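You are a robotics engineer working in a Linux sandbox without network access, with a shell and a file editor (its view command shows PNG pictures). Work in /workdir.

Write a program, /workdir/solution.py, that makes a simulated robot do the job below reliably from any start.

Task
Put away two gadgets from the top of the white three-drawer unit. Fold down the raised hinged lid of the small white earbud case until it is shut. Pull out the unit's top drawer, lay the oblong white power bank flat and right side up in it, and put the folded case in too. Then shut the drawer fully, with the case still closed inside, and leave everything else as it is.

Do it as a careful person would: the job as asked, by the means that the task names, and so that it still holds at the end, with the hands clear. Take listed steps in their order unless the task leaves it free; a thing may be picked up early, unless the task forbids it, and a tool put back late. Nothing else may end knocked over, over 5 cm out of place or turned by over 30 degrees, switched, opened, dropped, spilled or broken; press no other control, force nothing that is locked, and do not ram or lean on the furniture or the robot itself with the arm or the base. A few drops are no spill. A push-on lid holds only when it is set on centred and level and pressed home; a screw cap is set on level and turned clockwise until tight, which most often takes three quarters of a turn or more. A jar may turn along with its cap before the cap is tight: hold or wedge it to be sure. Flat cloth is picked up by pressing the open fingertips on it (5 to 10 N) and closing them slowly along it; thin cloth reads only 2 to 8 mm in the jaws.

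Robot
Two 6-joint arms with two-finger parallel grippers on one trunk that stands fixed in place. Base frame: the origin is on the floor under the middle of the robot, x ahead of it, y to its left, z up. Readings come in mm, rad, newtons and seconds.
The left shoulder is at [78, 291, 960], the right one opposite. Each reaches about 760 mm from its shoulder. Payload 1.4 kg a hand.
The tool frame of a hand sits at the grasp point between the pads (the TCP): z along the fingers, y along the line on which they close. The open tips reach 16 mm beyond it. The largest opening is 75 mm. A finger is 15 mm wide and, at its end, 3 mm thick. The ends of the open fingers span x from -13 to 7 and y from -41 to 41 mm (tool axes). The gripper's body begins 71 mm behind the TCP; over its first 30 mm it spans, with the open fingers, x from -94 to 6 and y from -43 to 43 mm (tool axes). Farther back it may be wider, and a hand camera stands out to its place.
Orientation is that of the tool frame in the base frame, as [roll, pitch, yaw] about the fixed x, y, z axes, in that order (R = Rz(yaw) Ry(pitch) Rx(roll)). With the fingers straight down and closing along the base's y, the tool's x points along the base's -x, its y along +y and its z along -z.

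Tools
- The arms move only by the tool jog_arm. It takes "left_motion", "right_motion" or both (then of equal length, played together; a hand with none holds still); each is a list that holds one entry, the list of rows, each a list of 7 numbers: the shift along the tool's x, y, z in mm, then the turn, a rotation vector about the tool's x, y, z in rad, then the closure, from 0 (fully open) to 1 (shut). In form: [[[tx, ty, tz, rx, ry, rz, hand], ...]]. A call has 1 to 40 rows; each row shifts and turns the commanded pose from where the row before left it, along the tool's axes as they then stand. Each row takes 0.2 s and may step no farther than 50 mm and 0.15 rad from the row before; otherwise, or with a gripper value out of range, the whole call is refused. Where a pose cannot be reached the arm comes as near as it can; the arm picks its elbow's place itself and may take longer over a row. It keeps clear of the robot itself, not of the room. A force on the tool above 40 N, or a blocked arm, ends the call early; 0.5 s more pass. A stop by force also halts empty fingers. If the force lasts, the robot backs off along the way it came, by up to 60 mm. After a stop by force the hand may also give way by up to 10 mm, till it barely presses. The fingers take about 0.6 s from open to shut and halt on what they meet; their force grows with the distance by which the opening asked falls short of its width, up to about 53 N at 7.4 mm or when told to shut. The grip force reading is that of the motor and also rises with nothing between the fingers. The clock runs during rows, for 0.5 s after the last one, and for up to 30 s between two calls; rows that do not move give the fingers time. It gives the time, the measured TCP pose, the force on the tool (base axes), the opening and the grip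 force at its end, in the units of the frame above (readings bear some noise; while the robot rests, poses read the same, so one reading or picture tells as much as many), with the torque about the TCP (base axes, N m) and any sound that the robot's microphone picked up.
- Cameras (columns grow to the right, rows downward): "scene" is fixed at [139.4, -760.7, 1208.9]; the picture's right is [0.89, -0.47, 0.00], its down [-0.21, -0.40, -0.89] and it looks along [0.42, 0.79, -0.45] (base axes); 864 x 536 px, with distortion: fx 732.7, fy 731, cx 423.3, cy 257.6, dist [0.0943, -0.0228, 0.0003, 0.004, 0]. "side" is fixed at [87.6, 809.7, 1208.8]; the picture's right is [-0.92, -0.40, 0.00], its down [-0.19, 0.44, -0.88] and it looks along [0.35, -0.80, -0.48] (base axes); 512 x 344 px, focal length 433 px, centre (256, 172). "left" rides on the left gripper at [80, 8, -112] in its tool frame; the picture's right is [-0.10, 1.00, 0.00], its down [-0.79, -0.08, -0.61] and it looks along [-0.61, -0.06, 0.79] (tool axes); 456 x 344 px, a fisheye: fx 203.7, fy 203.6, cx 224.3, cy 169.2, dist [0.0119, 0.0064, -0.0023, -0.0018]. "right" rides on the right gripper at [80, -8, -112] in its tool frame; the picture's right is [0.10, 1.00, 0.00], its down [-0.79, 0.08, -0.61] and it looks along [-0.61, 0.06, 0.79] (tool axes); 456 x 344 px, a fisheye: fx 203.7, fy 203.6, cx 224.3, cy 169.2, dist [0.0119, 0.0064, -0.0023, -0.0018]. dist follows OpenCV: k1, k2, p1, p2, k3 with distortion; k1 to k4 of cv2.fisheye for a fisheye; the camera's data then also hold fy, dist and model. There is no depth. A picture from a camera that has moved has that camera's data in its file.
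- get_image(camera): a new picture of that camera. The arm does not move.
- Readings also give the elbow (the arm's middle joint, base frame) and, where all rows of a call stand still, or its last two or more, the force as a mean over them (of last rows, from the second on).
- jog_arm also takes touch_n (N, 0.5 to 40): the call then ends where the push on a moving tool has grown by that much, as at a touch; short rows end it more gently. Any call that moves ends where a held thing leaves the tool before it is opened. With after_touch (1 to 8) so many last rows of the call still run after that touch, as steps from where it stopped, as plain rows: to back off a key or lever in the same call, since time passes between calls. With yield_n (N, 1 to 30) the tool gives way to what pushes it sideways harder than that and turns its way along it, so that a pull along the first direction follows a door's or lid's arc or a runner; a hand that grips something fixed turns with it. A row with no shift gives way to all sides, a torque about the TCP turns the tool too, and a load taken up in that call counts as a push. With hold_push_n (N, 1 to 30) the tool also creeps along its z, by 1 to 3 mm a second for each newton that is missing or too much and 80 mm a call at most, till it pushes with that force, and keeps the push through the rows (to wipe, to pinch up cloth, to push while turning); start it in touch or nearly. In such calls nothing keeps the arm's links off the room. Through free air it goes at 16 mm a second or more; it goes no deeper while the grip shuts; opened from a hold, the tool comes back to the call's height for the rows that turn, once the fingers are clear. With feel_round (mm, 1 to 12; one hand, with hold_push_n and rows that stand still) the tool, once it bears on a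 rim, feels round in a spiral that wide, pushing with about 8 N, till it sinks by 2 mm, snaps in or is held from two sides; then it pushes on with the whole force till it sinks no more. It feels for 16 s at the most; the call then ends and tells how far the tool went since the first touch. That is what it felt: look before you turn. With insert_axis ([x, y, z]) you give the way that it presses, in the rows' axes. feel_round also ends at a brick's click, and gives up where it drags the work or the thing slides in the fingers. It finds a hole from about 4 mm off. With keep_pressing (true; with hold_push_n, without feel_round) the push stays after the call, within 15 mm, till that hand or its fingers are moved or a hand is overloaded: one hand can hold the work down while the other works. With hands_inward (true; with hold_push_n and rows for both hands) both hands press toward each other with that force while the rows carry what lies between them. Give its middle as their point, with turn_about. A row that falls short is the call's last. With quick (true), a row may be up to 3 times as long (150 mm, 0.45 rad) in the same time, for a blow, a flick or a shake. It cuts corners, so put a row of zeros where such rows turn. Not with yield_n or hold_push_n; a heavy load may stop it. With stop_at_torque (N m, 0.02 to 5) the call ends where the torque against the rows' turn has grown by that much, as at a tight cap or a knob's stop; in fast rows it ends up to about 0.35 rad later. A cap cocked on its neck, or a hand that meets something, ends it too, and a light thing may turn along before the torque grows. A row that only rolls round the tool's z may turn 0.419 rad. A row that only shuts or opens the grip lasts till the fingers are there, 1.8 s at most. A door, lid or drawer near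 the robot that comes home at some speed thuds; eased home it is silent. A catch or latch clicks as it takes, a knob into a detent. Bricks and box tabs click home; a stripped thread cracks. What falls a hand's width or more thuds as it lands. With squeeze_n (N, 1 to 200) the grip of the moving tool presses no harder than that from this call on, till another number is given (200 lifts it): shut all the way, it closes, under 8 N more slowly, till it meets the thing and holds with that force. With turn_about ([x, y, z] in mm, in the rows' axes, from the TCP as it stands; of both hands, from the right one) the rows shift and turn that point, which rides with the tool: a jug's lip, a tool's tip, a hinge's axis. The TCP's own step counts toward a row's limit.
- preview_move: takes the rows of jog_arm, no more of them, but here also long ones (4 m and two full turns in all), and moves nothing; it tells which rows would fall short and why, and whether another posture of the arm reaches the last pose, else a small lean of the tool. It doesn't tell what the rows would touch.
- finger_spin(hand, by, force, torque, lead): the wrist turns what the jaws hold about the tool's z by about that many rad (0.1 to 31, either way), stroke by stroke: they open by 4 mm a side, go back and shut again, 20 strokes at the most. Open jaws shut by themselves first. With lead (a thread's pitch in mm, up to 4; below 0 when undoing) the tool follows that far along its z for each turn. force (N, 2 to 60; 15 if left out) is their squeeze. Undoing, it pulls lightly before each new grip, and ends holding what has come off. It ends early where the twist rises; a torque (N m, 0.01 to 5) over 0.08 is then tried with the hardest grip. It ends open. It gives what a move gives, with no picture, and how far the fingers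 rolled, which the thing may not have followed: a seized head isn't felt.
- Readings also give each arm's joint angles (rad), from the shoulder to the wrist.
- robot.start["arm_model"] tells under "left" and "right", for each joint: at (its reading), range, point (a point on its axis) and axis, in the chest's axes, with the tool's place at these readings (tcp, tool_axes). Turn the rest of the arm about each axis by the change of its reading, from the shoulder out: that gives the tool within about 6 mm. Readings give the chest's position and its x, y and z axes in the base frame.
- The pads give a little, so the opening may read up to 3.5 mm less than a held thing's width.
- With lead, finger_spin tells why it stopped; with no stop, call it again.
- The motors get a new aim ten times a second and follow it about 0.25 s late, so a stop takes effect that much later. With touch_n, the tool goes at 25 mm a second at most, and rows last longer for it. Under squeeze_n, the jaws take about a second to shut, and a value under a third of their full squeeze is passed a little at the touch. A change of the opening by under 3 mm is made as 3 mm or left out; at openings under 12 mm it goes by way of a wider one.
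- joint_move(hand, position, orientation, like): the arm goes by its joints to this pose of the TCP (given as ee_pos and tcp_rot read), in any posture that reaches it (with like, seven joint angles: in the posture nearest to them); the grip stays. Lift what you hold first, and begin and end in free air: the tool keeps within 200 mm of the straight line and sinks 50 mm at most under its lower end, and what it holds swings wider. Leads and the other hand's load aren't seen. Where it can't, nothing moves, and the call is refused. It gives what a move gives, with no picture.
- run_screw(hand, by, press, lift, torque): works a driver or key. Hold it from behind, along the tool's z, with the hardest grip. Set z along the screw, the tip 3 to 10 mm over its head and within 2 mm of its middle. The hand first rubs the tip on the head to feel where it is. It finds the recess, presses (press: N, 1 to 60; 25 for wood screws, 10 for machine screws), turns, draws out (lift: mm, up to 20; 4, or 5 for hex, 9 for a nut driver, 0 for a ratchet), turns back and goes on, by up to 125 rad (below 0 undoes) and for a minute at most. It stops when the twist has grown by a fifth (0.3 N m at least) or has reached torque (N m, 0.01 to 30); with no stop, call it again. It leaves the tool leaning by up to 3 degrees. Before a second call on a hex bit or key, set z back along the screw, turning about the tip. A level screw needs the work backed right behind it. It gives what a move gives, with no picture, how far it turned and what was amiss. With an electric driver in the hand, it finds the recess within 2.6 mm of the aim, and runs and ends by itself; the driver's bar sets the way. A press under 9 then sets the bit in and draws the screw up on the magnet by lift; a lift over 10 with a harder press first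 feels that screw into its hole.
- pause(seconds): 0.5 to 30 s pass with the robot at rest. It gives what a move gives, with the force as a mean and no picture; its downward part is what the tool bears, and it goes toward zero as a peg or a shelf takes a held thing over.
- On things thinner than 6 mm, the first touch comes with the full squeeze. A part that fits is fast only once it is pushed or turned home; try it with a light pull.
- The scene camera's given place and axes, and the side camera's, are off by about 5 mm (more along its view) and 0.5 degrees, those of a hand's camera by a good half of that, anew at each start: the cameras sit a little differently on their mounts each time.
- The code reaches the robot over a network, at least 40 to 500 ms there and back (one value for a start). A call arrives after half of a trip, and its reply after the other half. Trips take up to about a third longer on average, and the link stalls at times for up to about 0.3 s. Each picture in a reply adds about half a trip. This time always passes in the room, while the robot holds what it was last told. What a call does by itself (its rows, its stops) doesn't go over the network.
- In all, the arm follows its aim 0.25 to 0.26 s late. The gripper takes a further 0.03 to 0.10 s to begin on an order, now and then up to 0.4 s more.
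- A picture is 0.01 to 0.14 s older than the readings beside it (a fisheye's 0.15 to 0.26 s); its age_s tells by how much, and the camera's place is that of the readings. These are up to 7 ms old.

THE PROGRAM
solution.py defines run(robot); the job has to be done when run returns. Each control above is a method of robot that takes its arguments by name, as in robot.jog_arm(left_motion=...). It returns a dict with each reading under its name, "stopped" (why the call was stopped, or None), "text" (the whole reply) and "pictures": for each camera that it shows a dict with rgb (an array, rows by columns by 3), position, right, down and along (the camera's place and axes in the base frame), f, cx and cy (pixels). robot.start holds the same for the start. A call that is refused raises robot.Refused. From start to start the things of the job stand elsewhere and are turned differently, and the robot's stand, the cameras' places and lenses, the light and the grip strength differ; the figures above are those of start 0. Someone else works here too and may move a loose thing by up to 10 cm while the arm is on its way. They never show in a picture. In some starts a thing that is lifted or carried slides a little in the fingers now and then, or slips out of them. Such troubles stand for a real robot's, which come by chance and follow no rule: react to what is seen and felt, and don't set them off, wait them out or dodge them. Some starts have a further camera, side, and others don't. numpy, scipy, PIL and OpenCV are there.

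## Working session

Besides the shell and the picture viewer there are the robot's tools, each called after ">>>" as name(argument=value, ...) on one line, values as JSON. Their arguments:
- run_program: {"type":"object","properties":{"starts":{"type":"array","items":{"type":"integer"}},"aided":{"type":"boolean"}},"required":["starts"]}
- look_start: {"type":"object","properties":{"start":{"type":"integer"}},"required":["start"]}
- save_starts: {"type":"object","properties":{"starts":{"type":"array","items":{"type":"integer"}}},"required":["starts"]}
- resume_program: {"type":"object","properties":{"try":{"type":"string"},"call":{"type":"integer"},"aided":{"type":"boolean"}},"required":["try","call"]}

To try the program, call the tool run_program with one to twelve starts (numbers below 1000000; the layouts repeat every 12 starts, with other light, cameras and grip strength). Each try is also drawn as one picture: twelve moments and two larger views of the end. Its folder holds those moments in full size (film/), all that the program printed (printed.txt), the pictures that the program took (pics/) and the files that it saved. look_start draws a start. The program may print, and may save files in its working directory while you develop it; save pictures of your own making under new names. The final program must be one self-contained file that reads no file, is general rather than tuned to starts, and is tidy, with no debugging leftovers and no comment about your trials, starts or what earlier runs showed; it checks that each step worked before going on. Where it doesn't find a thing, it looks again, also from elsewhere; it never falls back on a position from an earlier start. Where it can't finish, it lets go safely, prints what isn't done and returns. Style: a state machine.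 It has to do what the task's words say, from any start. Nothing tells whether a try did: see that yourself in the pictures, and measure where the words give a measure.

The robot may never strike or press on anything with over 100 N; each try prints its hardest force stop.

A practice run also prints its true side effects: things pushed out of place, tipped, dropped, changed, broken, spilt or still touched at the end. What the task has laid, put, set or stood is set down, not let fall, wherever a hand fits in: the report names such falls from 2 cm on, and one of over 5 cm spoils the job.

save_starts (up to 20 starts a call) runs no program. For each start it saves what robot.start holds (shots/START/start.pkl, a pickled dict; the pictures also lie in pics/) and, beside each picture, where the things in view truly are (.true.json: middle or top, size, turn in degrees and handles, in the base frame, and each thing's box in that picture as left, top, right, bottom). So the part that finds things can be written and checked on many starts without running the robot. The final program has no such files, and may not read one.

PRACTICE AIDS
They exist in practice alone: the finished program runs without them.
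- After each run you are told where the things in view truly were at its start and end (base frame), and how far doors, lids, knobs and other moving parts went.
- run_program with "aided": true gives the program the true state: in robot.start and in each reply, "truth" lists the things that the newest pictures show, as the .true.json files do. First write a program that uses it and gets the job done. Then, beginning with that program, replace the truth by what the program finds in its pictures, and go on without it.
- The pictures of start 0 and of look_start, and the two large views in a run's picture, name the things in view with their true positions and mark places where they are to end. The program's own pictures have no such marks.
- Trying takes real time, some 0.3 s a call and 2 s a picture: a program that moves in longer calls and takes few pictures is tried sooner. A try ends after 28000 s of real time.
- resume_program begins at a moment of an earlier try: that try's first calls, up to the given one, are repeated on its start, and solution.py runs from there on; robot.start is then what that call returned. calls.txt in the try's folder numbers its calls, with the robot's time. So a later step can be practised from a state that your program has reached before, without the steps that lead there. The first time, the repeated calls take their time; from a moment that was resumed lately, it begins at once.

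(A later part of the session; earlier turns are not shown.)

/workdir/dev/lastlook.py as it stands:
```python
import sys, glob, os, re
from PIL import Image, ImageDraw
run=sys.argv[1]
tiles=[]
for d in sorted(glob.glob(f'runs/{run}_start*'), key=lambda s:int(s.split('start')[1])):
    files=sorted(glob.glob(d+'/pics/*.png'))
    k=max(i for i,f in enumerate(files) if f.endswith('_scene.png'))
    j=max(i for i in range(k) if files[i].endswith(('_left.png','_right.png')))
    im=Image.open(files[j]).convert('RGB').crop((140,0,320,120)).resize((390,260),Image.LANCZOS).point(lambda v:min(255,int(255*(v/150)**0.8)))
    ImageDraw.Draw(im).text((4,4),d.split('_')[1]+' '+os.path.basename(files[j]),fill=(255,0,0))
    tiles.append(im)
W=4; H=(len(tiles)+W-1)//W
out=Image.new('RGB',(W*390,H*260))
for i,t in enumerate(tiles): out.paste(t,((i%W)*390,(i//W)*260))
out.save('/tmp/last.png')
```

View /tmp/last.png

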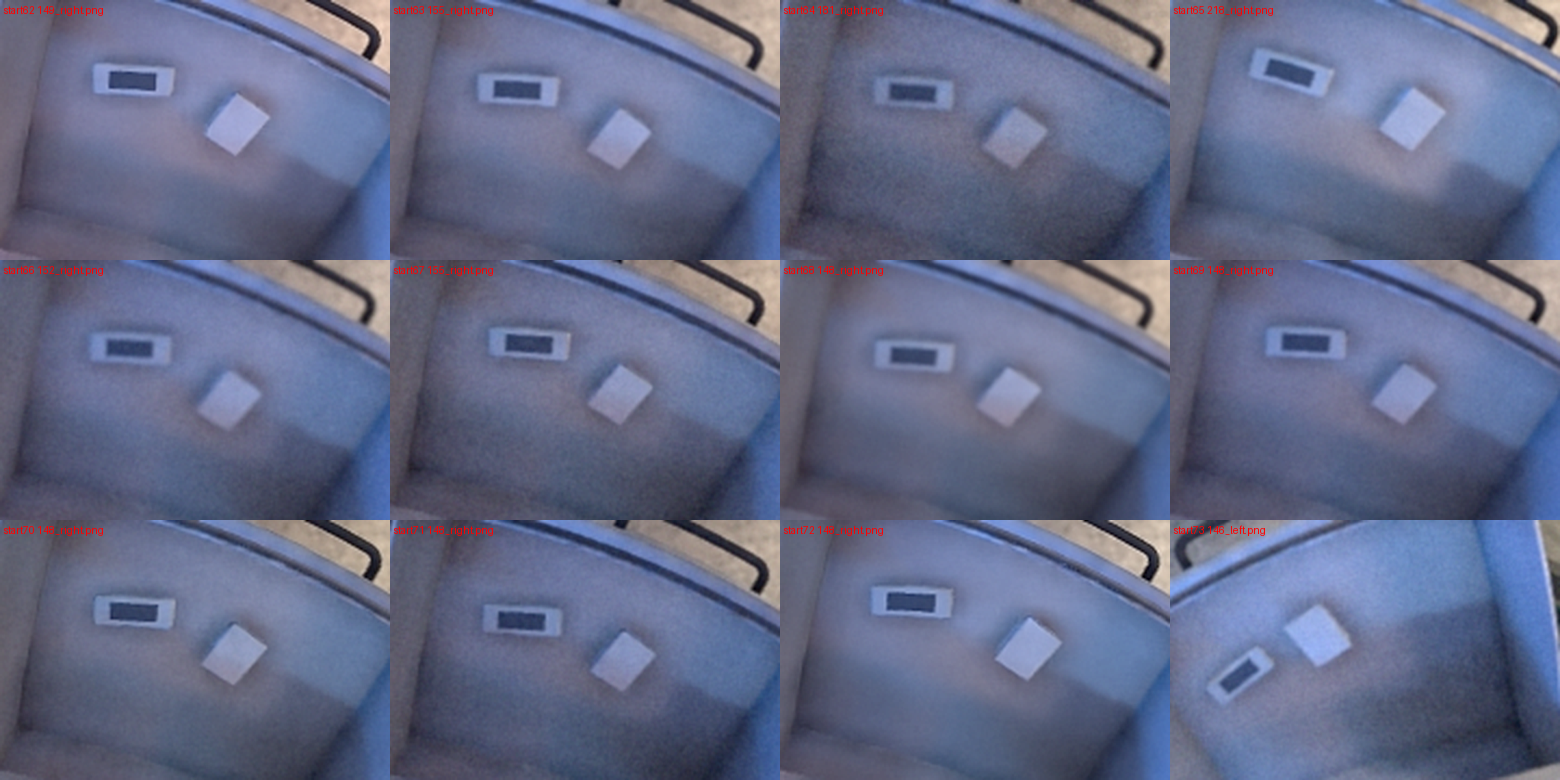

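>>> run_program(starts=[2074,3175,4276,5377,6478,7579,8680,9781,10882,11983,13084,14185], aided=false)

```text
start 2074: the program ran to its end; ended at 325 s after 161 calls; force stops 0; side effects: none; picture: runs/046_start2074/film.png
truly, at the start (base frame, mm): earbud case lid middle [619.0, -40.0, 741.0], turned to 100.0 degrees (shut 0.0, open 100.0); white unit top drawer middle [625.0, 31.0, 531.0], slid to 12.0 (shut 0.0, open 240.0); white power bank middle [600.0, 80.0, 707.0], turned -90.0 degrees; white unit top drawer top [688.0, 35.0, 464.0], turned -87.0 degrees; earbud case middle [590.0, -40.0, 709.0], turned -90.0 degrees; microphone cable middle [362.0, -268.0, 1264.0]; microphone arm lower link middle [671.0, -211.0, 990.0], turned to -0.0 degrees (shut -10.0, open 25.0); microphone arm swivel middle [665.0, -209.0, 788.0], turned to 0.0 degrees (shut -50.0, open 35.0)
truly, at the end (base frame, mm): earbud case lid middle [660.0, 50.0, 485.0], turned to -0.0 degrees (shut 0.0, open 100.0); white unit top drawer middle [637.0, 32.0, 531.0], slid to -0.0 (shut 0.0, open 240.0); white power bank middle [668.0, -63.0, 471.0], turned -72.0 degrees; white unit top drawer top [700.0, 36.0, 464.0], turned -87.0 degrees; earbud case middle [660.0, 50.0, 473.0], turned -12.0 degrees; microphone cable middle [362.0, -268.0, 1264.0]; microphone arm lower link middle [671.0, -211.0, 990.0], turned to -0.0 degrees (shut -10.0, open 25.0); microphone arm swivel middle [665.0, -209.0, 788.0], turned to 0.0 degrees (shut -50.0, open 35.0); headphone plug middle [734.0, -426.0, 765.0], turned -88.0 degrees
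truly, parts that move: earbud case lid turns from 0 (shut) to 100 (open) degrees: 100 at the start, -0 to 100 on the way, -0 at the end; white unit top drawer slides from 0 (shut) to 240 (open) mm: 12 at the start, -0 to 207.1 on the way, -0 at the end; microphone arm lower link turns from -10 (shut) to 25 (open) degrees: -0 at the start, -0 to -0 on the way, -0 at the end; microphone arm swivel turns from -50 (shut) to 35 (open) degrees: 0 at the start, 0 to 0 on the way, 0 at the end; audio interface dim key slides from 0 (shut) to 2 (open) mm: -0 at the start, -0 to -0 on the way, -0 at the end; audio interface low cut key slides from 0 (shut) to 2 (open) mm: -0 at the start, -0 to -0 on the way, -0 at the end; audio interface mute key slides from 0 (shut) to 2 (open) mm: -0 at the start, -0 to -0 on the way, -0 at the end; audio interface phantom key slides from 0 (shut) to 2 (open) mm: -0 at the start, -0 to -0 on the way, -0 at the end

start 3175: the program ran to its end; ended at 319 s after 158 calls; force stops 0; side effects: none; picture: runs/046_start3175/film.png
truly, at the start (base frame, mm): earbud case lid middle [619.0, -40.0, 741.0], turned to 100.0 degrees (shut 0.0, open 100.0); white unit top drawer middle [625.0, 31.0, 531.0], slid to 12.0 (shut 0.0, open 240.0); white power bank middle [600.0, 80.0, 707.0], turned -90.0 degrees; white unit top drawer top [688.0, 35.0, 464.0], turned -87.0 degrees; earbud case middle [590.0, -40.0, 709.0], turned -90.0 degrees; microphone arm lower link middle [671.0, -211.0, 990.0], turned to -0.0 degrees (shut -10.0, open 25.0); microphone arm swivel middle [665.0, -209.0, 788.0], turned to 0.0 degrees (shut -50.0, open 35.0); headset cable middle [768.0, 83.0, 705.0]
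truly, at the end (base frame, mm): earbud case lid middle [664.0, 75.0, 485.0], turned to -0.0 degrees (shut 0.0, open 100.0); white unit top drawer middle [637.0, 32.0, 531.0], slid to 0.4 (shut 0.0, open 240.0); white power bank middle [652.0, -56.0, 471.0], turned -73.0 degrees; white unit top drawer top [700.0, 36.0, 464.0], turned -87.0 degrees; earbud case middle [664.0, 75.0, 473.0], turned -11.0 degrees; microphone arm lower link middle [671.0, -211.0, 990.0], turned to -0.0 degrees (shut -10.0, open 25.0); microphone arm swivel middle [665.0, -209.0, 788.0], turned to 0.0 degrees (shut -50.0, open 35.0); headphone plug middle [734.0, -426.0, 765.0], turned -88.0 degrees
truly, parts that move: earbud case lid turns from 0 (shut) to 100 (open) degrees: 100 at the start, -0 to 100 on the way, -0 at the end; white unit top drawer slides from 0 (shut) to 240 (open) mm: 12 at the start, -0 to 213.6 on the way, 0.4 at the end; microphone arm lower link turns from -10 (shut) to 25 (open) degrees: -0 at the start, -0 to -0 on the way, -0 at the end; microphone arm swivel turns from -50 (shut) to 35 (open) degrees: 0 at the start, 0 to 0 on the way, 0 at the end; audio interface dim key slides from 0 (shut) to 2 (open) mm: -0 at the start, -0 to -0 on the way, -0 at the end; audio interface low cut key slides from 0 (shut) to 2 (open) mm: -0 at the start, -0 to -0 on the way, -0 at the end; audio interface mute key slides from 0 (shut) to 2 (open) mm: -0 at the start, -0 to -0 on the way, -0 at the end; audio interface phantom key slides from 0 (shut) to 2 (open) mm: -0 at the start, -0 to -0 on the way, -0 at the end

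start 4276: the program ran to its end; ended at 380 s after 157 calls; force stops 0; side effects: none; picture: runs/046_start4276/film.png
truly, at the start (base frame, mm): earbud case lid middle [619.0, -40.0, 741.0], turned to 100.0 degrees (shut 0.0, open 100.0); white unit top drawer middle [625.0, 31.0, 531.0], slid to 12.0 (shut 0.0, open 240.0); white power bank middle [600.0, 80.0, 707.0], turned -90.0 degrees; white unit top drawer top [688.0, 35.0, 464.0], turned -87.0 degrees; earbud case middle [590.0, -40.0, 709.0], turned -90.0 degrees; microphone cable middle [362.0, -268.0, 1264.0]; microphone arm lower link middle [671.0, -211.0, 990.0], turned to -0.0 degrees (shut -10.0, open 25.0); microphone arm swivel middle [665.0, -209.0, 788.0], turned to 0.0 degrees (shut -50.0, open 35.0)
truly, at the end (base frame, mm): earbud case lid middle [661.0, 54.0, 485.0], turned to -0.0 degrees (shut 0.0, open 100.0); white unit top drawer middle [637.0, 32.0, 531.0], slid to -0.0 (shut 0.0, open 240.0); white power bank middle [661.0, -61.0, 471.0], turned -73.0 degrees; white unit top drawer top [700.0, 36.0, 464.0], turned -87.0 degrees; earbud case middle [661.0, 54.0, 473.0], turned -11.0 degrees; microphone cable middle [362.0, -268.0, 1264.0]; microphone arm swivel middle [665.0, -209.0, 788.0], turned to 0.0 degrees (shut -50.0, open 35.0); microphone arm lower link middle [671.0, -211.0, 990.0], turned to -0.0 degrees (shut -10.0, open 25.0); headphone plug middle [734.0, -426.0, 765.0], turned -88.0 degrees
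truly, parts that move: earbud case lid turns from 0 (shut) to 100 (open) degrees: 100 at the start, -0 to 100 on the way, -0 at the end; white unit top drawer slides from 0 (shut) to 240 (open) mm: 12 at the start, -0 to 204.8 on the way, -0 at the end; microphone arm lower link turns from -10 (shut) to 25 (open) degrees: -0 at the start, -0 to -0 on the way, -0 at the end; microphone arm swivel turns from -50 (shut) to 35 (open) degrees: 0 at the start, 0 to 0 on the way, 0 at the end; audio interface dim key slides from 0 (shut) to 2 (open) mm: -0 at the start, -0 to -0 on the way, -0 at the end; audio interface low cut key slides from 0 (shut) to 2 (open) mm: -0 at the start, -0 to -0 on the way, -0 at the end; audio interface mute key slides from 0 (shut) to 2 (open) mm: -0 at the start, -0 to -0 on the way, -0 at the end; audio interface phantom key slides from 0 (shut) to 2 (open) mm: -0 at the start, -0 to -0 on the way, -0 at the end

start 5377: the program ran to its end; ended at 308 s after 168 calls; force stops 0; side effects: none; picture: runs/046_start5377/film.png
truly, at the start (base frame, mm): earbud case lid middle [619.0, 10.0, 741.0], turned to 100.0 degrees (shut 0.0, open 100.0); white unit top drawer middle [625.0, 81.0, 531.0], slid to 12.0 (shut 0.0, open 240.0); white power bank middle [600.0, 130.0, 707.0], turned -90.0 degrees; white unit top drawer top [688.0, 85.0, 464.0], turned -86.0 degrees; earbud case middle [590.0, 10.0, 709.0], turned -90.0 degrees; microphone cable middle [362.0, -218.0, 1264.0]; microphone arm lower link middle [671.0, -160.0, 990.0], turned to -0.0 degrees (shut -10.0, open 25.0)
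truly, at the end (base frame, mm): earbud case lid middle [656.0, 84.0, 485.0], turned to -0.0 degrees (shut 0.0, open 100.0); white unit top drawer middle [637.0, 82.0, 531.0], slid to 0.3 (shut 0.0, open 240.0); white power bank middle [673.0, -37.0, 471.0], turned -72.0 degrees; white unit top drawer top [700.0, 86.0, 464.0], turned -86.0 degrees; earbud case middle [656.0, 84.0, 473.0], turned -162.0 degrees; microphone cable middle [362.0, -218.0, 1264.0]; microphone arm lower link middle [671.0, -160.0, 990.0], turned to -0.0 degrees (shut -10.0, open 25.0); microphone arm swivel middle [665.0, -159.0, 788.0], turned to 0.0 degrees (shut -50.0, open 35.0)
truly, parts that move: earbud case lid turns from 0 (shut) to 100 (open) degrees: 100 at the start, -0 to 100 on the way, -0 at the end; white unit top drawer slides from 0 (shut) to 240 (open) mm: 12 at the start, -0 to 215.8 on the way, 0.3 at the end; microphone arm lower link turns from -10 (shut) to 25 (open) degrees: -0 at the start, -0 to -0 on the way, -0 at the end; microphone arm swivel turns from -50 (shut) to 35 (open) degrees: 0 at the start, 0 to 0 on the way, 0 at the end; audio interface dim key slides from 0 (shut) to 2 (open) mm: -0 at the start, -0 to -0 on the way, -0 at the end; audio interface low cut key slides from 0 (shut) to 2 (open) mm: -0 at the start, -0 to -0 on the way, -0 at the end; audio interface mute key slides from 0 (shut) to 2 (open) mm: -0 at the start, -0 to -0 on the way, -0 at the end; audio interface phantom key slides from 0 (shut) to 2 (open) mm: -0 at the start, -0 to -0 on the way, -0 at the end
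PICK: the power bank is not where it was

start 6478: the program ran to its end; ended at 317 s after 165 calls; force stops 0; side effects: none; picture: runs/046_start6478/film.png
truly, at the start (base frame, mm): earbud case lid middle [619.0, -40.0, 741.0], turned to 100.0 degrees (shut 0.0, open 100.0); white unit top drawer middle [625.0, 31.0, 531.0], slid to 12.0 (shut 0.0, open 240.0); white power bank middle [600.0, 80.0, 707.0], turned -90.0 degrees; white unit top drawer top [688.0, 35.0, 464.0], turned -87.0 degrees; earbud case middle [590.0, -40.0, 709.0], turned -90.0 degrees; microphone cable middle [362.0, -268.0, 1264.0]; microphone arm lower link middle [671.0, -211.0, 990.0], turned to -0.0 degrees (shut -10.0, open 25.0); microphone arm swivel middle [665.0, -209.0, 788.0], turned to 0.0 degrees (shut -50.0, open 35.0)
truly, at the end (base frame, mm): earbud case lid middle [652.0, 49.0, 485.0], turned to -0.0 degrees (shut 0.0, open 100.0); white unit top drawer middle [637.0, 32.0, 531.0], slid to 0.2 (shut 0.0, open 240.0); white power bank middle [656.0, -63.0, 471.0], turned -72.0 degrees; earbud case middle [652.0, 49.0, 473.0], turned -12.0 degrees; microphone cable middle [362.0, -268.0, 1264.0]; microphone arm lower link middle [671.0, -211.0, 990.0], turned to -0.0 degrees (shut -10.0, open 25.0); microphone arm swivel middle [665.0, -209.0, 788.0], turned to 0.0 degrees (shut -50.0, open 35.0); headphone plug middle [734.0, -426.0, 765.0], turned -88.0 degrees
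truly, parts that move: earbud case lid turns from 0 (shut) to 100 (open) degrees: 100 at the start, -0 to 100 on the way, -0 at the end; white unit top drawer slides from 0 (shut) to 240 (open) mm: 12 at the start, -0 to 215.1 on the way, 0.2 at the end; microphone arm lower link turns from -10 (shut) to 25 (open) degrees: -0 at the start, -0 to -0 on the way, -0 at the end; microphone arm swivel turns from -50 (shut) to 35 (open) degrees: 0 at the start, 0 to 0 on the way, 0 at the end; audio interface monitor knob turns from 0 (shut) to 270 (open) degrees: 180 at the start, 180 to 180 on the way, 180 at the end; audio interface gain knob turns from 0 (shut) to 270 (open) degrees: 0 at the start, 0 to 0 on the way, 0 at the end; white unit middle drawer slides from 0 (shut) to 240 (open) mm: 0 at the start, 0 to 0 on the way, 0 at the end; white unit bottom drawer slides from 0 (shut) to 240 (open) mm: 0 at the start, 0 to 0 on the way, 0 at the end

start 7579: the program ran to its end; ended at 406 s after 172 calls; force stops 0; side effects: none; picture: runs/046_start7579/film.png
truly, at the start (base frame, mm): earbud case lid middle [619.0, -40.0, 741.0], turned to 100.0 degrees (shut 0.0, open 100.0); white unit top drawer middle [625.0, 31.0, 531.0], slid to 12.0 (shut 0.0, open 240.0); white power bank middle [600.0, 80.0, 707.0], turned -90.0 degrees; white unit top drawer top [688.0, 35.0, 464.0], turned -87.0 degrees; earbud case middle [590.0, -40.0, 709.0], turned -90.0 degrees; microphone arm lower link middle [671.0, -211.0, 990.0], turned to -0.0 degrees (shut -10.0, open 25.0); microphone arm swivel middle [665.0, -209.0, 788.0], turned to 0.0 degrees (shut -50.0, open 35.0); microphone cable middle [362.0, -268.0, 1264.0]; white gaming headset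 middle [735.0, -99.0, 783.0], turned -90.0 degrees; microphone cable to the interface middle [772.0, -243.0, 758.0]
truly, at the end (base frame, mm): earbud case lid middle [666.0, 76.0, 485.0], turned to -0.0 degrees (shut 0.0, open 100.0); white unit top drawer middle [637.0, 32.0, 531.0], slid to -0.0 (shut 0.0, open 240.0); white power bank middle [655.0, -63.0, 471.0], turned -72.0 degrees; white unit top drawer top [700.0, 36.0, 464.0], turned -87.0 degrees; earbud case middle [666.0, 76.0, 473.0], turned -11.0 degrees; microphone cable middle [362.0, -268.0, 1264.0]; microphone arm swivel middle [665.0, -209.0, 788.0], turned to 0.0 degrees (shut -50.0, open 35.0); microphone arm lower link middle [671.0, -211.0, 990.0], turned to -0.0 degrees (shut -10.0, open 25.0); headphone plug middle [734.0, -426.0, 765.0], turned -88.0 degrees
truly, parts that move: earbud case lid turns from 0 (shut) to 100 (open) degrees: 100 at the start, -0 to 100 on the way, -0 at the end; white unit top drawer slides from 0 (shut) to 240 (open) mm: 12 at the start, -0 to 215.5 on the way, -0 at the end; microphone arm lower link turns from -10 (shut) to 25 (open) degrees: -0 at the start, -0 to -0 on the way, -0 at the end; microphone arm swivel turns from -50 (shut) to 35 (open) degrees: 0 at the start, 0 to 0 on the way, 0 at the end; audio interface monitor knob turns from 0 (shut) to 270 (open) degrees: 180 at the start, 180 to 180 on the way, 180 at the end; audio interface gain knob turns from 0 (shut) to 270 (open) degrees: 0 at the start, 0 to 0 on the way, 0 at the end; white unit middle drawer slides from 0 (shut) to 240 (open) mm: 0 at the start, 0 to 0 on the way, 0 at the end; white unit bottom drawer slides from 0 (shut) to 240 (open) mm: 0 at the start, 0 to 0 on the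 way, 0 at the end

start 8680: the program ran to its end; ended at 313 s after 151 calls; force stops 0; side effects: power bank was dropped, not set down; picture: runs/046_start8680/film.png
truly, at the start (base frame, mm): earbud case lid middle [619.0, -40.0, 741.0], turned to 100.0 degrees (shut 0.0, open 100.0); white unit top drawer middle [625.0, 31.0, 531.0], slid to 12.0 (shut 0.0, open 240.0); white power bank middle [600.0, 80.0, 707.0], turned -90.0 degrees; white unit top drawer top [688.0, 35.0, 464.0], turned -86.0 degrees; earbud case middle [590.0, -40.0, 709.0], turned -90.0 degrees; microphone arm lower link middle [671.0, -210.0, 990.0], turned to -0.0 degrees (shut -10.0, open 25.0)
truly, at the end (base frame, mm): earbud case lid middle [661.0, 51.0, 485.0], turned to -0.0 degrees (shut 0.0, open 100.0); white unit top drawer middle [637.0, 32.0, 531.0], slid to -0.0 (shut 0.0, open 240.0); white power bank middle [719.0, -117.0, 471.0], turned -49.0 degrees; white unit top drawer top [700.0, 36.0, 464.0], turned -86.0 degrees; earbud case middle [661.0, 51.0, 473.0], turned -12.0 degrees; microphone arm swivel middle [665.0, -209.0, 788.0], turned to 0.0 degrees (shut -50.0, open 35.0); microphone arm lower link middle [671.0, -210.0, 990.0], turned to -0.0 degrees (shut -10.0, open 25.0); headphone plug middle [734.0, -426.0, 765.0], turned -88.0 degrees
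truly, parts that move: earbud case lid turns from 0 (shut) to 100 (open) degrees: 100 at the start, -0 to 100 on the way, -0 at the end; white unit top drawer slides from 0 (shut) to 240 (open) mm: 12 at the start, -0 to 204.3 on the way, -0 at the end; microphone arm lower link turns from -10 (shut) to 25 (open) degrees: -0 at the start, -0 to -0 on the way, -0 at the end; microphone arm swivel turns from -50 (shut) to 35 (open) degrees: 0 at the start, 0 to 0 on the way, 0 at the end; audio interface dim key slides from 0 (shut) to 2 (open) mm: -0 at the start, -0 to -0 on the way, -0 at the end; audio interface low cut key slides from 0 (shut) to 2 (open) mm: -0 at the start, -0 to -0 on the way, -0 at the end; audio interface mute key slides from 0 (shut) to 2 (open) mm: -0 at the start, -0 to -0 on the way, -0 at the end; audio interface phantom key slides from 0 (shut) to 2 (open) mm: -0 at the start, -0 to -0 on the way, -0 at the end
LAY: the left arm was stopped: stopped in row 17 (left hand): the held thing left the tool; the commanded pose is now the measured one
Not done: laying the power bank down. It has fallen into the drawer where no hand fits in.

start 9781: the program ran to its end; ended at 280 s after 152 calls; force stops 0; side effects: none; picture: runs/046_start9781/film.png
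truly, at the start (base frame, mm): earbud case lid middle [619.0, 10.0, 741.0], turned to 100.0 degrees (shut 0.0, open 100.0); white unit top drawer middle [625.0, 81.0, 531.0], slid to 12.0 (shut 0.0, open 240.0); white power bank middle [600.0, 130.0, 707.0], turned -90.0 degrees; earbud case middle [590.0, 10.0, 709.0], turned -90.0 degrees; microphone cable middle [362.0, -218.0, 1264.0]; microphone arm lower link middle [671.0, -160.0, 990.0], turned to -0.0 degrees (shut -10.0, open 25.0); headset cable middle [768.0, 133.0, 705.0]; microphone arm swivel middle [665.0, -159.0, 788.0], turned to 0.0 degrees (shut -50.0, open 35.0)
truly, at the end (base frame, mm): earbud case lid middle [655.0, 86.0, 485.0], turned to -0.0 degrees (shut 0.0, open 100.0); white unit top drawer middle [637.0, 82.0, 531.0], slid to 0.8 (shut 0.0, open 240.0); white power bank middle [669.0, -11.0, 471.0], turned -72.0 degrees; white unit top drawer top [699.0, 86.0, 464.0], turned -86.0 degrees; earbud case middle [655.0, 86.0, 473.0], turned -162.0 degrees; microphone cable middle [362.0, -218.0, 1264.0]; microphone arm lower link middle [671.0, -160.0, 990.0], turned to -0.0 degrees (shut -10.0, open 25.0); microphone arm swivel middle [665.0, -159.0, 788.0], turned to 0.0 degrees (shut -50.0, open 35.0); headphone plug middle [734.0, -376.0, 765.0], turned -88.0 degrees
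truly, parts that move: earbud case lid turns from 0 (shut) to 100 (open) degrees: 100 at the start, -0 to 100 on the way, -0 at the end; white unit top drawer slides from 0 (shut) to 240 (open) mm: 12 at the start, -0 to 215.4 on the way, 0.8 at the end; microphone arm lower link turns from -10 (shut) to 25 (open) degrees: -0 at the start, -0 to -0 on the way, -0 at the end; microphone arm swivel turns from -50 (shut) to 35 (open) degrees: 0 at the start, 0 to 0 on the way, 0 at the end; audio interface dim key slides from 0 (shut) to 2 (open) mm: -0 at the start, -0 to -0 on the way, -0 at the end; audio interface low cut key slides from 0 (shut) to 2 (open) mm: -0 at the start, -0 to -0 on the way, -0 at the end; audio interface mute key slides from 0 (shut) to 2 (open) mm: -0 at the start, -0 to -0 on the way, -0 at the end; audio interface phantom key slides from 0 (shut) to 2 (open) mm: -0 at the start, -0 to -0 on the way, -0 at the end

start 10882: the program ran to its end; ended at 418 s after 174 calls; force stops 0; side effects: none; picture: runs/046_start10882/film.png
truly, at the start (base frame, mm): earbud case lid middle [619.0, -40.0, 741.0], turned to 100.0 degrees (shut 0.0, open 100.0); white unit top drawer middle [625.0, 31.0, 531.0], slid to 12.0 (shut 0.0, open 240.0); white power bank middle [600.0, 80.0, 707.0], turned -90.0 degrees; white unit top drawer top [688.0, 35.0, 464.0], turned -87.0 degrees; earbud case middle [590.0, -40.0, 709.0], turned -90.0 degrees; microphone cable middle [362.0, -268.0, 1264.0]; microphone arm lower link middle [671.0, -211.0, 990.0], turned to -0.0 degrees (shut -10.0, open 25.0); microphone arm swivel middle [665.0, -209.0, 788.0], turned to 0.0 degrees (shut -50.0, open 35.0)
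truly, at the end (base frame, mm): earbud case lid middle [664.0, 51.0, 485.0], turned to -0.0 degrees (shut 0.0, open 100.0); white unit top drawer middle [637.0, 32.0, 531.0], slid to -0.0 (shut 0.0, open 240.0); white power bank middle [665.0, -53.0, 471.0], turned -72.0 degrees; earbud case middle [664.0, 51.0, 473.0], turned -11.0 degrees; microphone cable middle [362.0, -268.0, 1264.0]; microphone arm lower link middle [671.0, -211.0, 990.0], turned to -0.0 degrees (shut -10.0, open 25.0); microphone arm swivel middle [665.0, -209.0, 788.0], turned to 0.0 degrees (shut -50.0, open 35.0); headphone plug middle [734.0, -426.0, 765.0], turned -88.0 degrees
truly, parts that move: earbud case lid turns from 0 (shut) to 100 (open) degrees: 100 at the start, -0 to 100 on the way, -0 at the end; white unit top drawer slides from 0 (shut) to 240 (open) mm: 12 at the start, -0 to 212.5 on the way, -0 at the end; microphone arm lower link turns from -10 (shut) to 25 (open) degrees: -0 at the start, -0 to -0 on the way, -0 at the end; microphone arm swivel turns from -50 (shut) to 35 (open) degrees: 0 at the start, 0 to 0 on the way, 0 at the end; audio interface dim key slides from 0 (shut) to 2 (open) mm: -0 at the start, -0 to -0 on the way, -0 at the end; audio interface low cut key slides from 0 (shut) to 2 (open) mm: -0 at the start, -0 to -0 on the way, -0 at the end; audio interface monitor knob turns from 0 (shut) to 270 (open) degrees: 180 at the start, 180 to 180 on the way, 180 at the end; audio interface gain knob turns from 0 (shut) to 270 (open) degrees: 0 at the start, 0 to 0 on the way, 0 at the end
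PICK: the earbud case is not where it was

start 11983: the program ran to its end; ended at 330 s after 157 calls; force stops 0; side effects: none; picture: runs/046_start11983/film.png
truly, at the start (base frame, mm): earbud case lid middle [619.0, -40.0, 741.0], turned to 100.0 degrees (shut 0.0, open 100.0); white unit top drawer middle [625.0, 31.0, 531.0], slid to 12.0 (shut 0.0, open 240.0); white power bank middle [600.0, 80.0, 707.0], turned -90.0 degrees; white unit top drawer top [688.0, 35.0, 464.0], turned -87.0 degrees; earbud case middle [590.0, -40.0, 709.0], turned -90.0 degrees; microphone arm lower link middle [671.0, -211.0, 990.0], turned to -0.0 degrees (shut -10.0, open 25.0); microphone arm swivel middle [665.0, -209.0, 788.0], turned to 0.0 degrees (shut -50.0, open 35.0)
truly, at the end (base frame, mm): earbud case lid middle [660.0, 51.0, 485.0], turned to -0.0 degrees (shut 0.0, open 100.0); white unit top drawer middle [637.0, 32.0, 531.0], slid to -0.0 (shut 0.0, open 240.0); white power bank middle [655.0, -65.0, 471.0], turned -74.0 degrees; white unit top drawer top [700.0, 36.0, 464.0], turned -87.0 degrees; earbud case middle [660.0, 51.0, 473.0], turned -10.0 degrees; microphone arm lower link middle [671.0, -211.0, 990.0], turned to -0.0 degrees (shut -10.0, open 25.0); microphone arm swivel middle [665.0, -209.0, 788.0], turned to 0.0 degrees (shut -50.0, open 35.0); headphone plug middle [734.0, -426.0, 765.0], turned -88.0 degrees
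truly, parts that move: earbud case lid turns from 0 (shut) to 100 (open) degrees: 100 at the start, -0 to 100 on the way, -0 at the end; white unit top drawer slides from 0 (shut) to 240 (open) mm: 12 at the start, -0 to 213.5 on the way, -0 at the end; microphone arm lower link turns from -10 (shut) to 25 (open) degrees: -0 at the start, -0 to -0 on the way, -0 at the end; microphone arm swivel turns from -50 (shut) to 35 (open) degrees: 0 at the start, 0 to 0 on the way, 0 at the end; audio interface dim key slides from 0 (shut) to 2 (open) mm: -0 at the start, -0 to -0 on the way, -0 at the end; audio interface low cut key slides from 0 (shut) to 2 (open) mm: -0 at the start, -0 to -0 on the way, -0 at the end; audio interface mute key slides from 0 (shut) to 2 (open) mm: -0 at the start, -0 to -0 on the way, -0 at the end; audio interface phantom key slides from 0 (shut) to 2 (open) mm: -0 at the start, -0 to -0 on the way, -0 at the end

start 13084: the program ran to its end; ended at 365 s after 170 calls; force stops 0; side effects: none; picture: runs/046_start13084/film.png
truly, at the start (base frame, mm): earbud case lid middle [619.0, -40.0, 741.0], turned to 100.0 degrees (shut 0.0, open 100.0); white unit top drawer middle [625.0, 31.0, 531.0], slid to 12.0 (shut 0.0, open 240.0); white power bank middle [600.0, 80.0, 707.0], turned -90.0 degrees; white unit top drawer top [688.0, 35.0, 464.0], turned -87.0 degrees; earbud case middle [590.0, -40.0, 709.0], turned -90.0 degrees; microphone cable middle [362.0, -268.0, 1264.0]; microphone arm lower link middle [671.0, -211.0, 990.0], turned to -0.0 degrees (shut -10.0, open 25.0); microphone arm swivel middle [665.0, -209.0, 788.0], turned to 0.0 degrees (shut -50.0, open 35.0)
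truly, at the end (base frame, mm): earbud case lid middle [663.0, 53.0, 485.0], turned to -0.0 degrees (shut 0.0, open 100.0); white unit top drawer middle [637.0, 32.0, 531.0], slid to -0.0 (shut 0.0, open 240.0); white power bank middle [664.0, -64.0, 471.0], turned -72.0 degrees; white unit top drawer top [700.0, 36.0, 464.0], turned -87.0 degrees; earbud case middle [663.0, 53.0, 473.0], turned -11.0 degrees; microphone cable middle [362.0, -268.0, 1264.0]; microphone arm swivel middle [665.0, -209.0, 788.0], turned to 0.0 degrees (shut -50.0, open 35.0); microphone arm lower link middle [671.0, -211.0, 990.0], turned to -0.0 degrees (shut -10.0, open 25.0); headphone plug middle [734.0, -426.0, 765.0], turned -88.0 degrees
truly, parts that move: earbud case lid turns from 0 (shut) to 100 (open) degrees: 100 at the start, -0 to 100 on the way, -0 at the end; white unit top drawer slides from 0 (shut) to 240 (open) mm: 12 at the start, -0 to 204 on the way, -0 at the end; microphone arm lower link turns from -10 (shut) to 25 (open) degrees: -0 at the start, -0 to -0 on the way, -0 at the end; microphone arm swivel turns from -50 (shut) to 35 (open) degrees: 0 at the start, 0 to 0 on the way, 0 at the end; audio interface dim key slides from 0 (shut) to 2 (open) mm: -0 at the start, -0 to -0 on the way, -0 at the end; audio interface low cut key slides from 0 (shut) to 2 (open) mm: -0 at the start, -0 to -0 on the way, -0 at the end; audio interface mute key slides from 0 (shut) to 2 (open) mm: -0 at the start, -0 to -0 on the way, -0 at the end; audio interface phantom key slides from 0 (shut) to 2 (open) mm: -0 at the start, -0 to -0 on the way, -0 at the end

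start 14185: the program ran to its end; ended at 309 s after 153 calls; force stops 0; side effects: none; picture: runs/046_start14185/film.png
truly, at the start (base frame, mm): earbud case lid middle [619.0, 10.0, 741.0], turned to 100.0 degrees (shut 0.0, open 100.0); white unit top drawer middle [625.0, 81.0, 531.0], slid to 12.0 (shut 0.0, open 240.0); white power bank middle [600.0, 130.0, 707.0], turned -90.0 degrees; white unit top drawer top [688.0, 85.0, 464.0], turned -86.0 degrees; earbud case middle [590.0, 10.0, 709.0], turned -90.0 degrees; microphone cable middle [362.0, -218.0, 1264.0]; microphone arm lower link middle [671.0, -160.0, 990.0], turned to -0.0 degrees (shut -10.0, open 25.0); microphone arm swivel middle [665.0, -159.0, 788.0], turned to 0.0 degrees (shut -50.0, open 35.0)
truly, at the end (base frame, mm): earbud case lid middle [655.0, 84.0, 485.0], turned to -0.0 degrees (shut 0.0, open 100.0); white unit top drawer middle [637.0, 82.0, 531.0], slid to -0.0 (shut 0.0, open 240.0); white power bank middle [666.0, -13.0, 471.0], turned -71.0 degrees; white unit top drawer top [700.0, 86.0, 464.0], turned -86.0 degrees; microphone cable middle [362.0, -218.0, 1264.0]; microphone arm lower link middle [671.0, -160.0, 990.0], turned to -0.0 degrees (shut -10.0, open 25.0); microphone arm swivel middle [665.0, -159.0, 788.0], turned to 0.0 degrees (shut -50.0, open 35.0); headphone plug middle [734.0, -376.0, 765.0], turned -88.0 degrees
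truly, parts that move: earbud case lid turns from 0 (shut) to 100 (open) degrees: 100 at the start, -0 to 100 on the way, -0 at the end; white unit top drawer slides from 0 (shut) to 240 (open) mm: 12 at the start, -0 to 214.4 on the way, -0 at the end; microphone arm lower link turns from -10 (shut) to 25 (open) degrees: -0 at the start, -0 to -0 on the way, -0 at the end; microphone arm swivel turns from -50 (shut) to 35 (open) degrees: 0 at the start, 0 to 0 on the way, 0 at the end; audio interface dim key slides from 0 (shut) to 2 (open) mm: -0 at the start, -0 to -0 on the way, -0 at the end; audio interface low cut key slides from 0 (shut) to 2 (open) mm: -0 at the start, -0 to -0 on the way, -0 at the end; audio interface mute key slides from 0 (shut) to 2 (open) mm: -0 at the start, -0 to -0 on the way, -0 at the end; audio interface phantom key slides from 0 (shut) to 2 (open) mm: -0 at the start, -0 to -0 on the way, -0 at the end
```

```bash
cd /workdir; python3 dev/lastlook.py 046; cat runs/046_start8680/calls.txt | sed -n 68,100p | cut -c1-200 | tr '\n' ';'; ls runs/046_start8680/pics/*.png | xargs -n1 basename | tr '\n' ' '
```

```text
68 131.6 s jog_arm;69 132.6 s pause;70 132.7 s get_image;71 137.3 s jog_arm;72 138.2 s jog_arm;73 139.4 s jog_arm;74 140.9 s jog_arm;75 142.3 s jog_arm;76 145.6 s jog_arm;77 146.7 s pause;78 146.7 s get_image;79 147.1 s get_image;80 147.2 s get_image;81 178.3 s pause;82 178.3 s get_image;83 178.5 s get_image;84 178.6 s get_image;85 186.8 s jog_arm;86 190.2 s jog_arm;87 193.5 s jog_arm;88 197.7 s jog_arm;89 198.8 s pause;90 198.8 s get_image;91 200.1 s jog_arm;92 202.3 s jog_arm;93 203.3 s pause;94 203.4 s get_image;95 205.8 s jog_arm;96 207.4 s jog_arm;97 209.6 s jog_arm;98 210.6 s pause;99 210.7 s get_image;100 216.6 s jog_arm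;000_left.png 000_right.png 000_scene.png 000_side.png 006_right.png 007_scene.png 008_side.png 012_right.png 017_right.png 029_right.png 031_scene.png 032_side.png 040_left.png 045_left.png 050_left.png 065_left.png 070_left.png 071_scene.png 072_side.png 076_left.png 080_left.png 086_left.png 096_left.png 097_scene.png 098_side.png 101_left.png 102_scene.png 103_side.png 110_right.png 115_right.png 120_right.png 124_right.png 127_right.png 140_right.png 141_scene.png 142_side.png 150_left.png 154_left.png 172_left.png 177_left.png 
```

View /tmp/last.png

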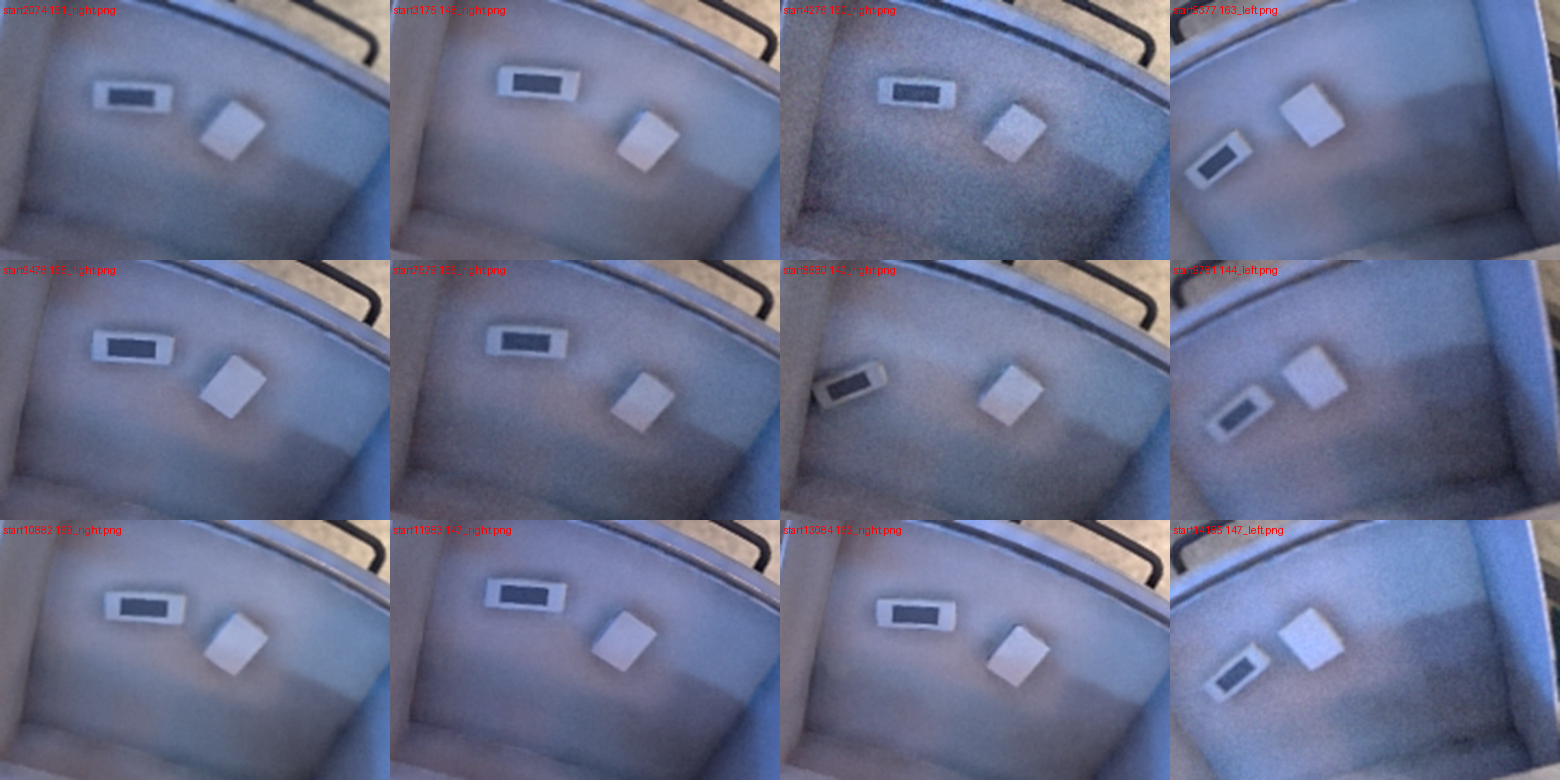

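View /workdir/runs/046_start8680/film.png

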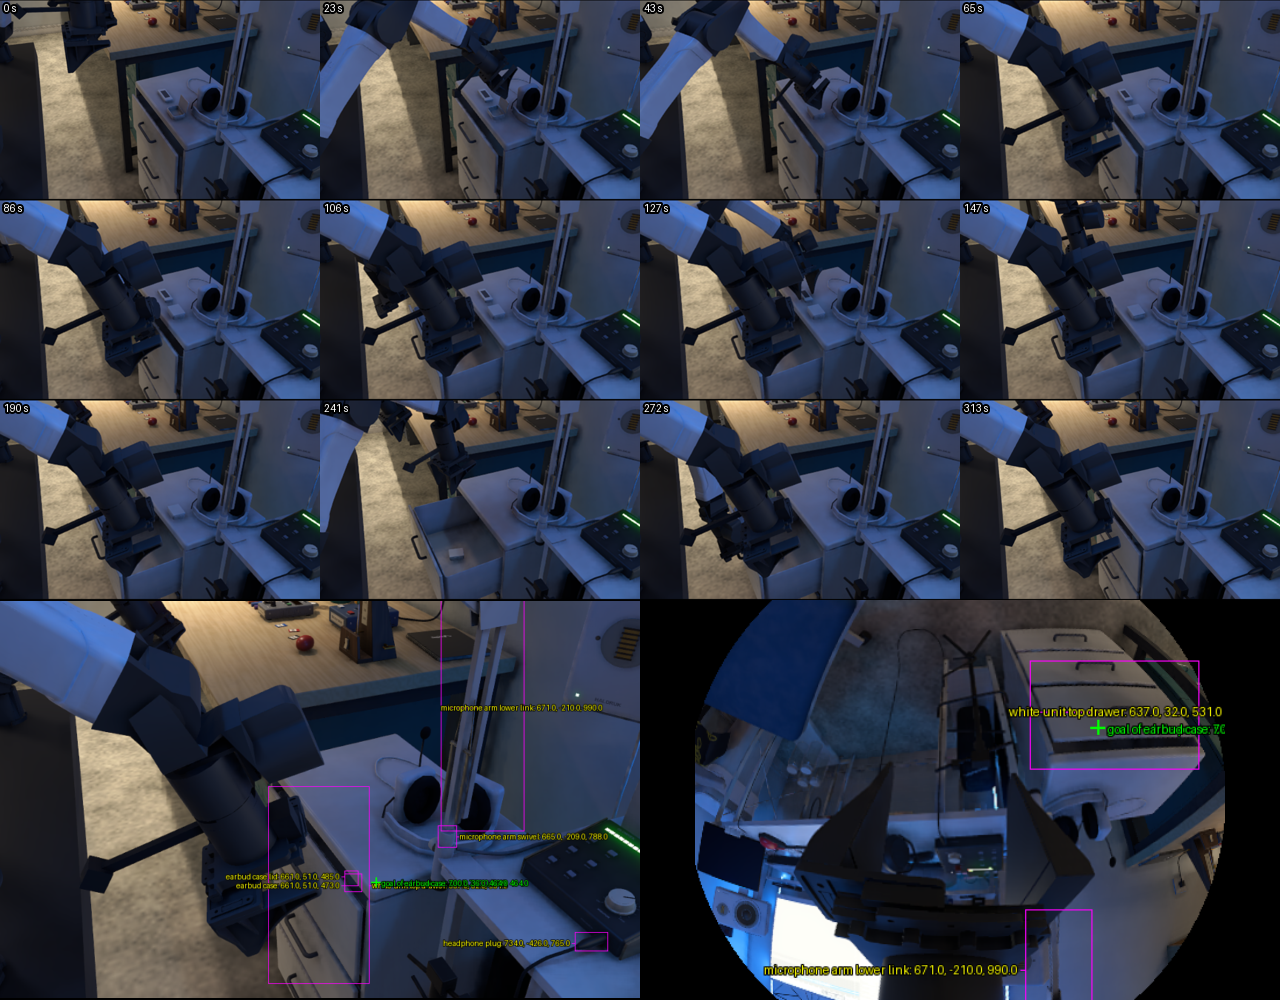

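```bash
cd /workdir && cat dev/t_cover4.py; cat dev/core.py; cat dev/inj_drop2.py; nproc; grep -l "left the tool\|slipped" runs/*/printed.txt | tr '\n' ' '
```

```text
exec(open('/workdir/dev/core.py').read())
if len(sys.argv)>1:
    src=open('/workdir/src/f_plan.py').read().replace('np.arange(-30, 31, 15), (4, 9))',f'np.arange(-30, 31, 15), {sys.argv[1]})'); exec(src)
st=start(0); arms=[Arm(Fake(st),n) for n in ('left','right')]
case=Gadget('case',CASE,pose((47,-70,700))); others=[case.box]
rng=np.random.default_rng(2); C=Counter(); k=0
while k<30:
    for a in arms: a.base=inverse(true_unit(0))
    g=Gadget('g',(BANK,CASE)[k%2],pose((rng.uniform(-200,0),rng.uniform(-180,180),464),about(Z,rng.uniform(0,3.14)))); t=time.time()
    c=carry(g.frame,g.corners)
    if c[:,0].min()<-202 or np.abs(c[:,1]).max()>190: continue
    k+=1
    try: gr,f=plan_stow(arms,g,215,others); r='stow'
    except OutOfReach:
        r='drag?'
    C[r]+=1
    if r=='stow': print('   ',describe(g.frame@gr.approach),'->',describe(f@gr.hold),'moved',norm(f[:3,3]-g.frame[:3,3]).round())
    else: print('BC'[1-k%2],g.frame[:2,3],round(np.degrees(g.yaw)),r,round(time.time()-t),flush=True)
print(C)
import sys,time,glob,pickle,os; sys.path.insert(0,'/workdir/dev')
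from lib import start,gam
for _f in sorted(glob.glob('/workdir/src/*.py')): exec(compile(open(_f).read(),_f,'exec'))
np.set_printoptions(precision=1,suppress=True,linewidth=170)
class Fake:
    def __init__(s,st): s.start=st
def true_unit(i): return pose([539.3-50*(i%12==5),25.7+50*(i%12==1),0],about(Z,rad(3.5)))
def describe(T):
    R=T[:3,:3]; y=R[:,1]; yaw=np.arctan2(-y[0],y[1]); z=about(Z,-yaw)@R[:,2]
    return f'{T[:3,3]} yaw {np.degrees(yaw):.0f} lean {np.degrees(np.arcsin(z[0])):.0f} cant {np.degrees(np.arcsin(y[2])):.0f}'

def inject(job):
    rng=np.random.default_rng(7+int(1000*sum(map(abs,job.robot.start['left_ee_pos']+job.robot.start['right_ee_pos']))))
    old=Job.check_hold; count=Counter()
    def new(self):
        count[self.gadget.name]+=1
        old(self)
        if count[self.gadget.name]==1:
            a=self.grasp.arm; s=rng.uniform(0.2,1); goal=shifted(self.place@self.grasp.hold,Z*(CARRY_Z-FLOOR_Z))
            a.glide(between(a.pose,goal,[s])[0],step=15)
            log('INJECT drop',self.gadget.name,round(s,2),(a.pose@inverse(self.grasp.hold))[:3,3]); a.grip(self.grasp.width+4); a.rest(); a.grip(0)
    Job.check_hold=new
2
runs/009_start11/printed.txt runs/010_start13/printed.txt runs/016_start20/printed.txt runs/017_start25/printed.txt runs/017_start30/printed.txt runs/017_start31/printed.txt runs/024_start10/printed.txt runs/024_start11/printed.txt runs/024_start12/printed.txt runs/024_start14/printed.txt runs/024_start15/printed.txt runs/024_start16/printed.txt runs/024_start18/printed.txt runs/024_start25/printed.txt runs/024_start29/printed.txt runs/024_start9/printed.txt runs/025_start61/printed.txt runs/027_start11/printed.txt runs/029_start11/printed.txt runs/033_start11/printed.txt runs/034_start11/printed.txt runs/044_start1/printed.txt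 runs/044_start10/printed.txt runs/044_start12/printed.txt runs/044_start20/printed.txt runs/044_start29/printed.txt runs/044_start8/printed.txt runs/045_start65/printed.txt runs/046_start8680/printed.txt 
```

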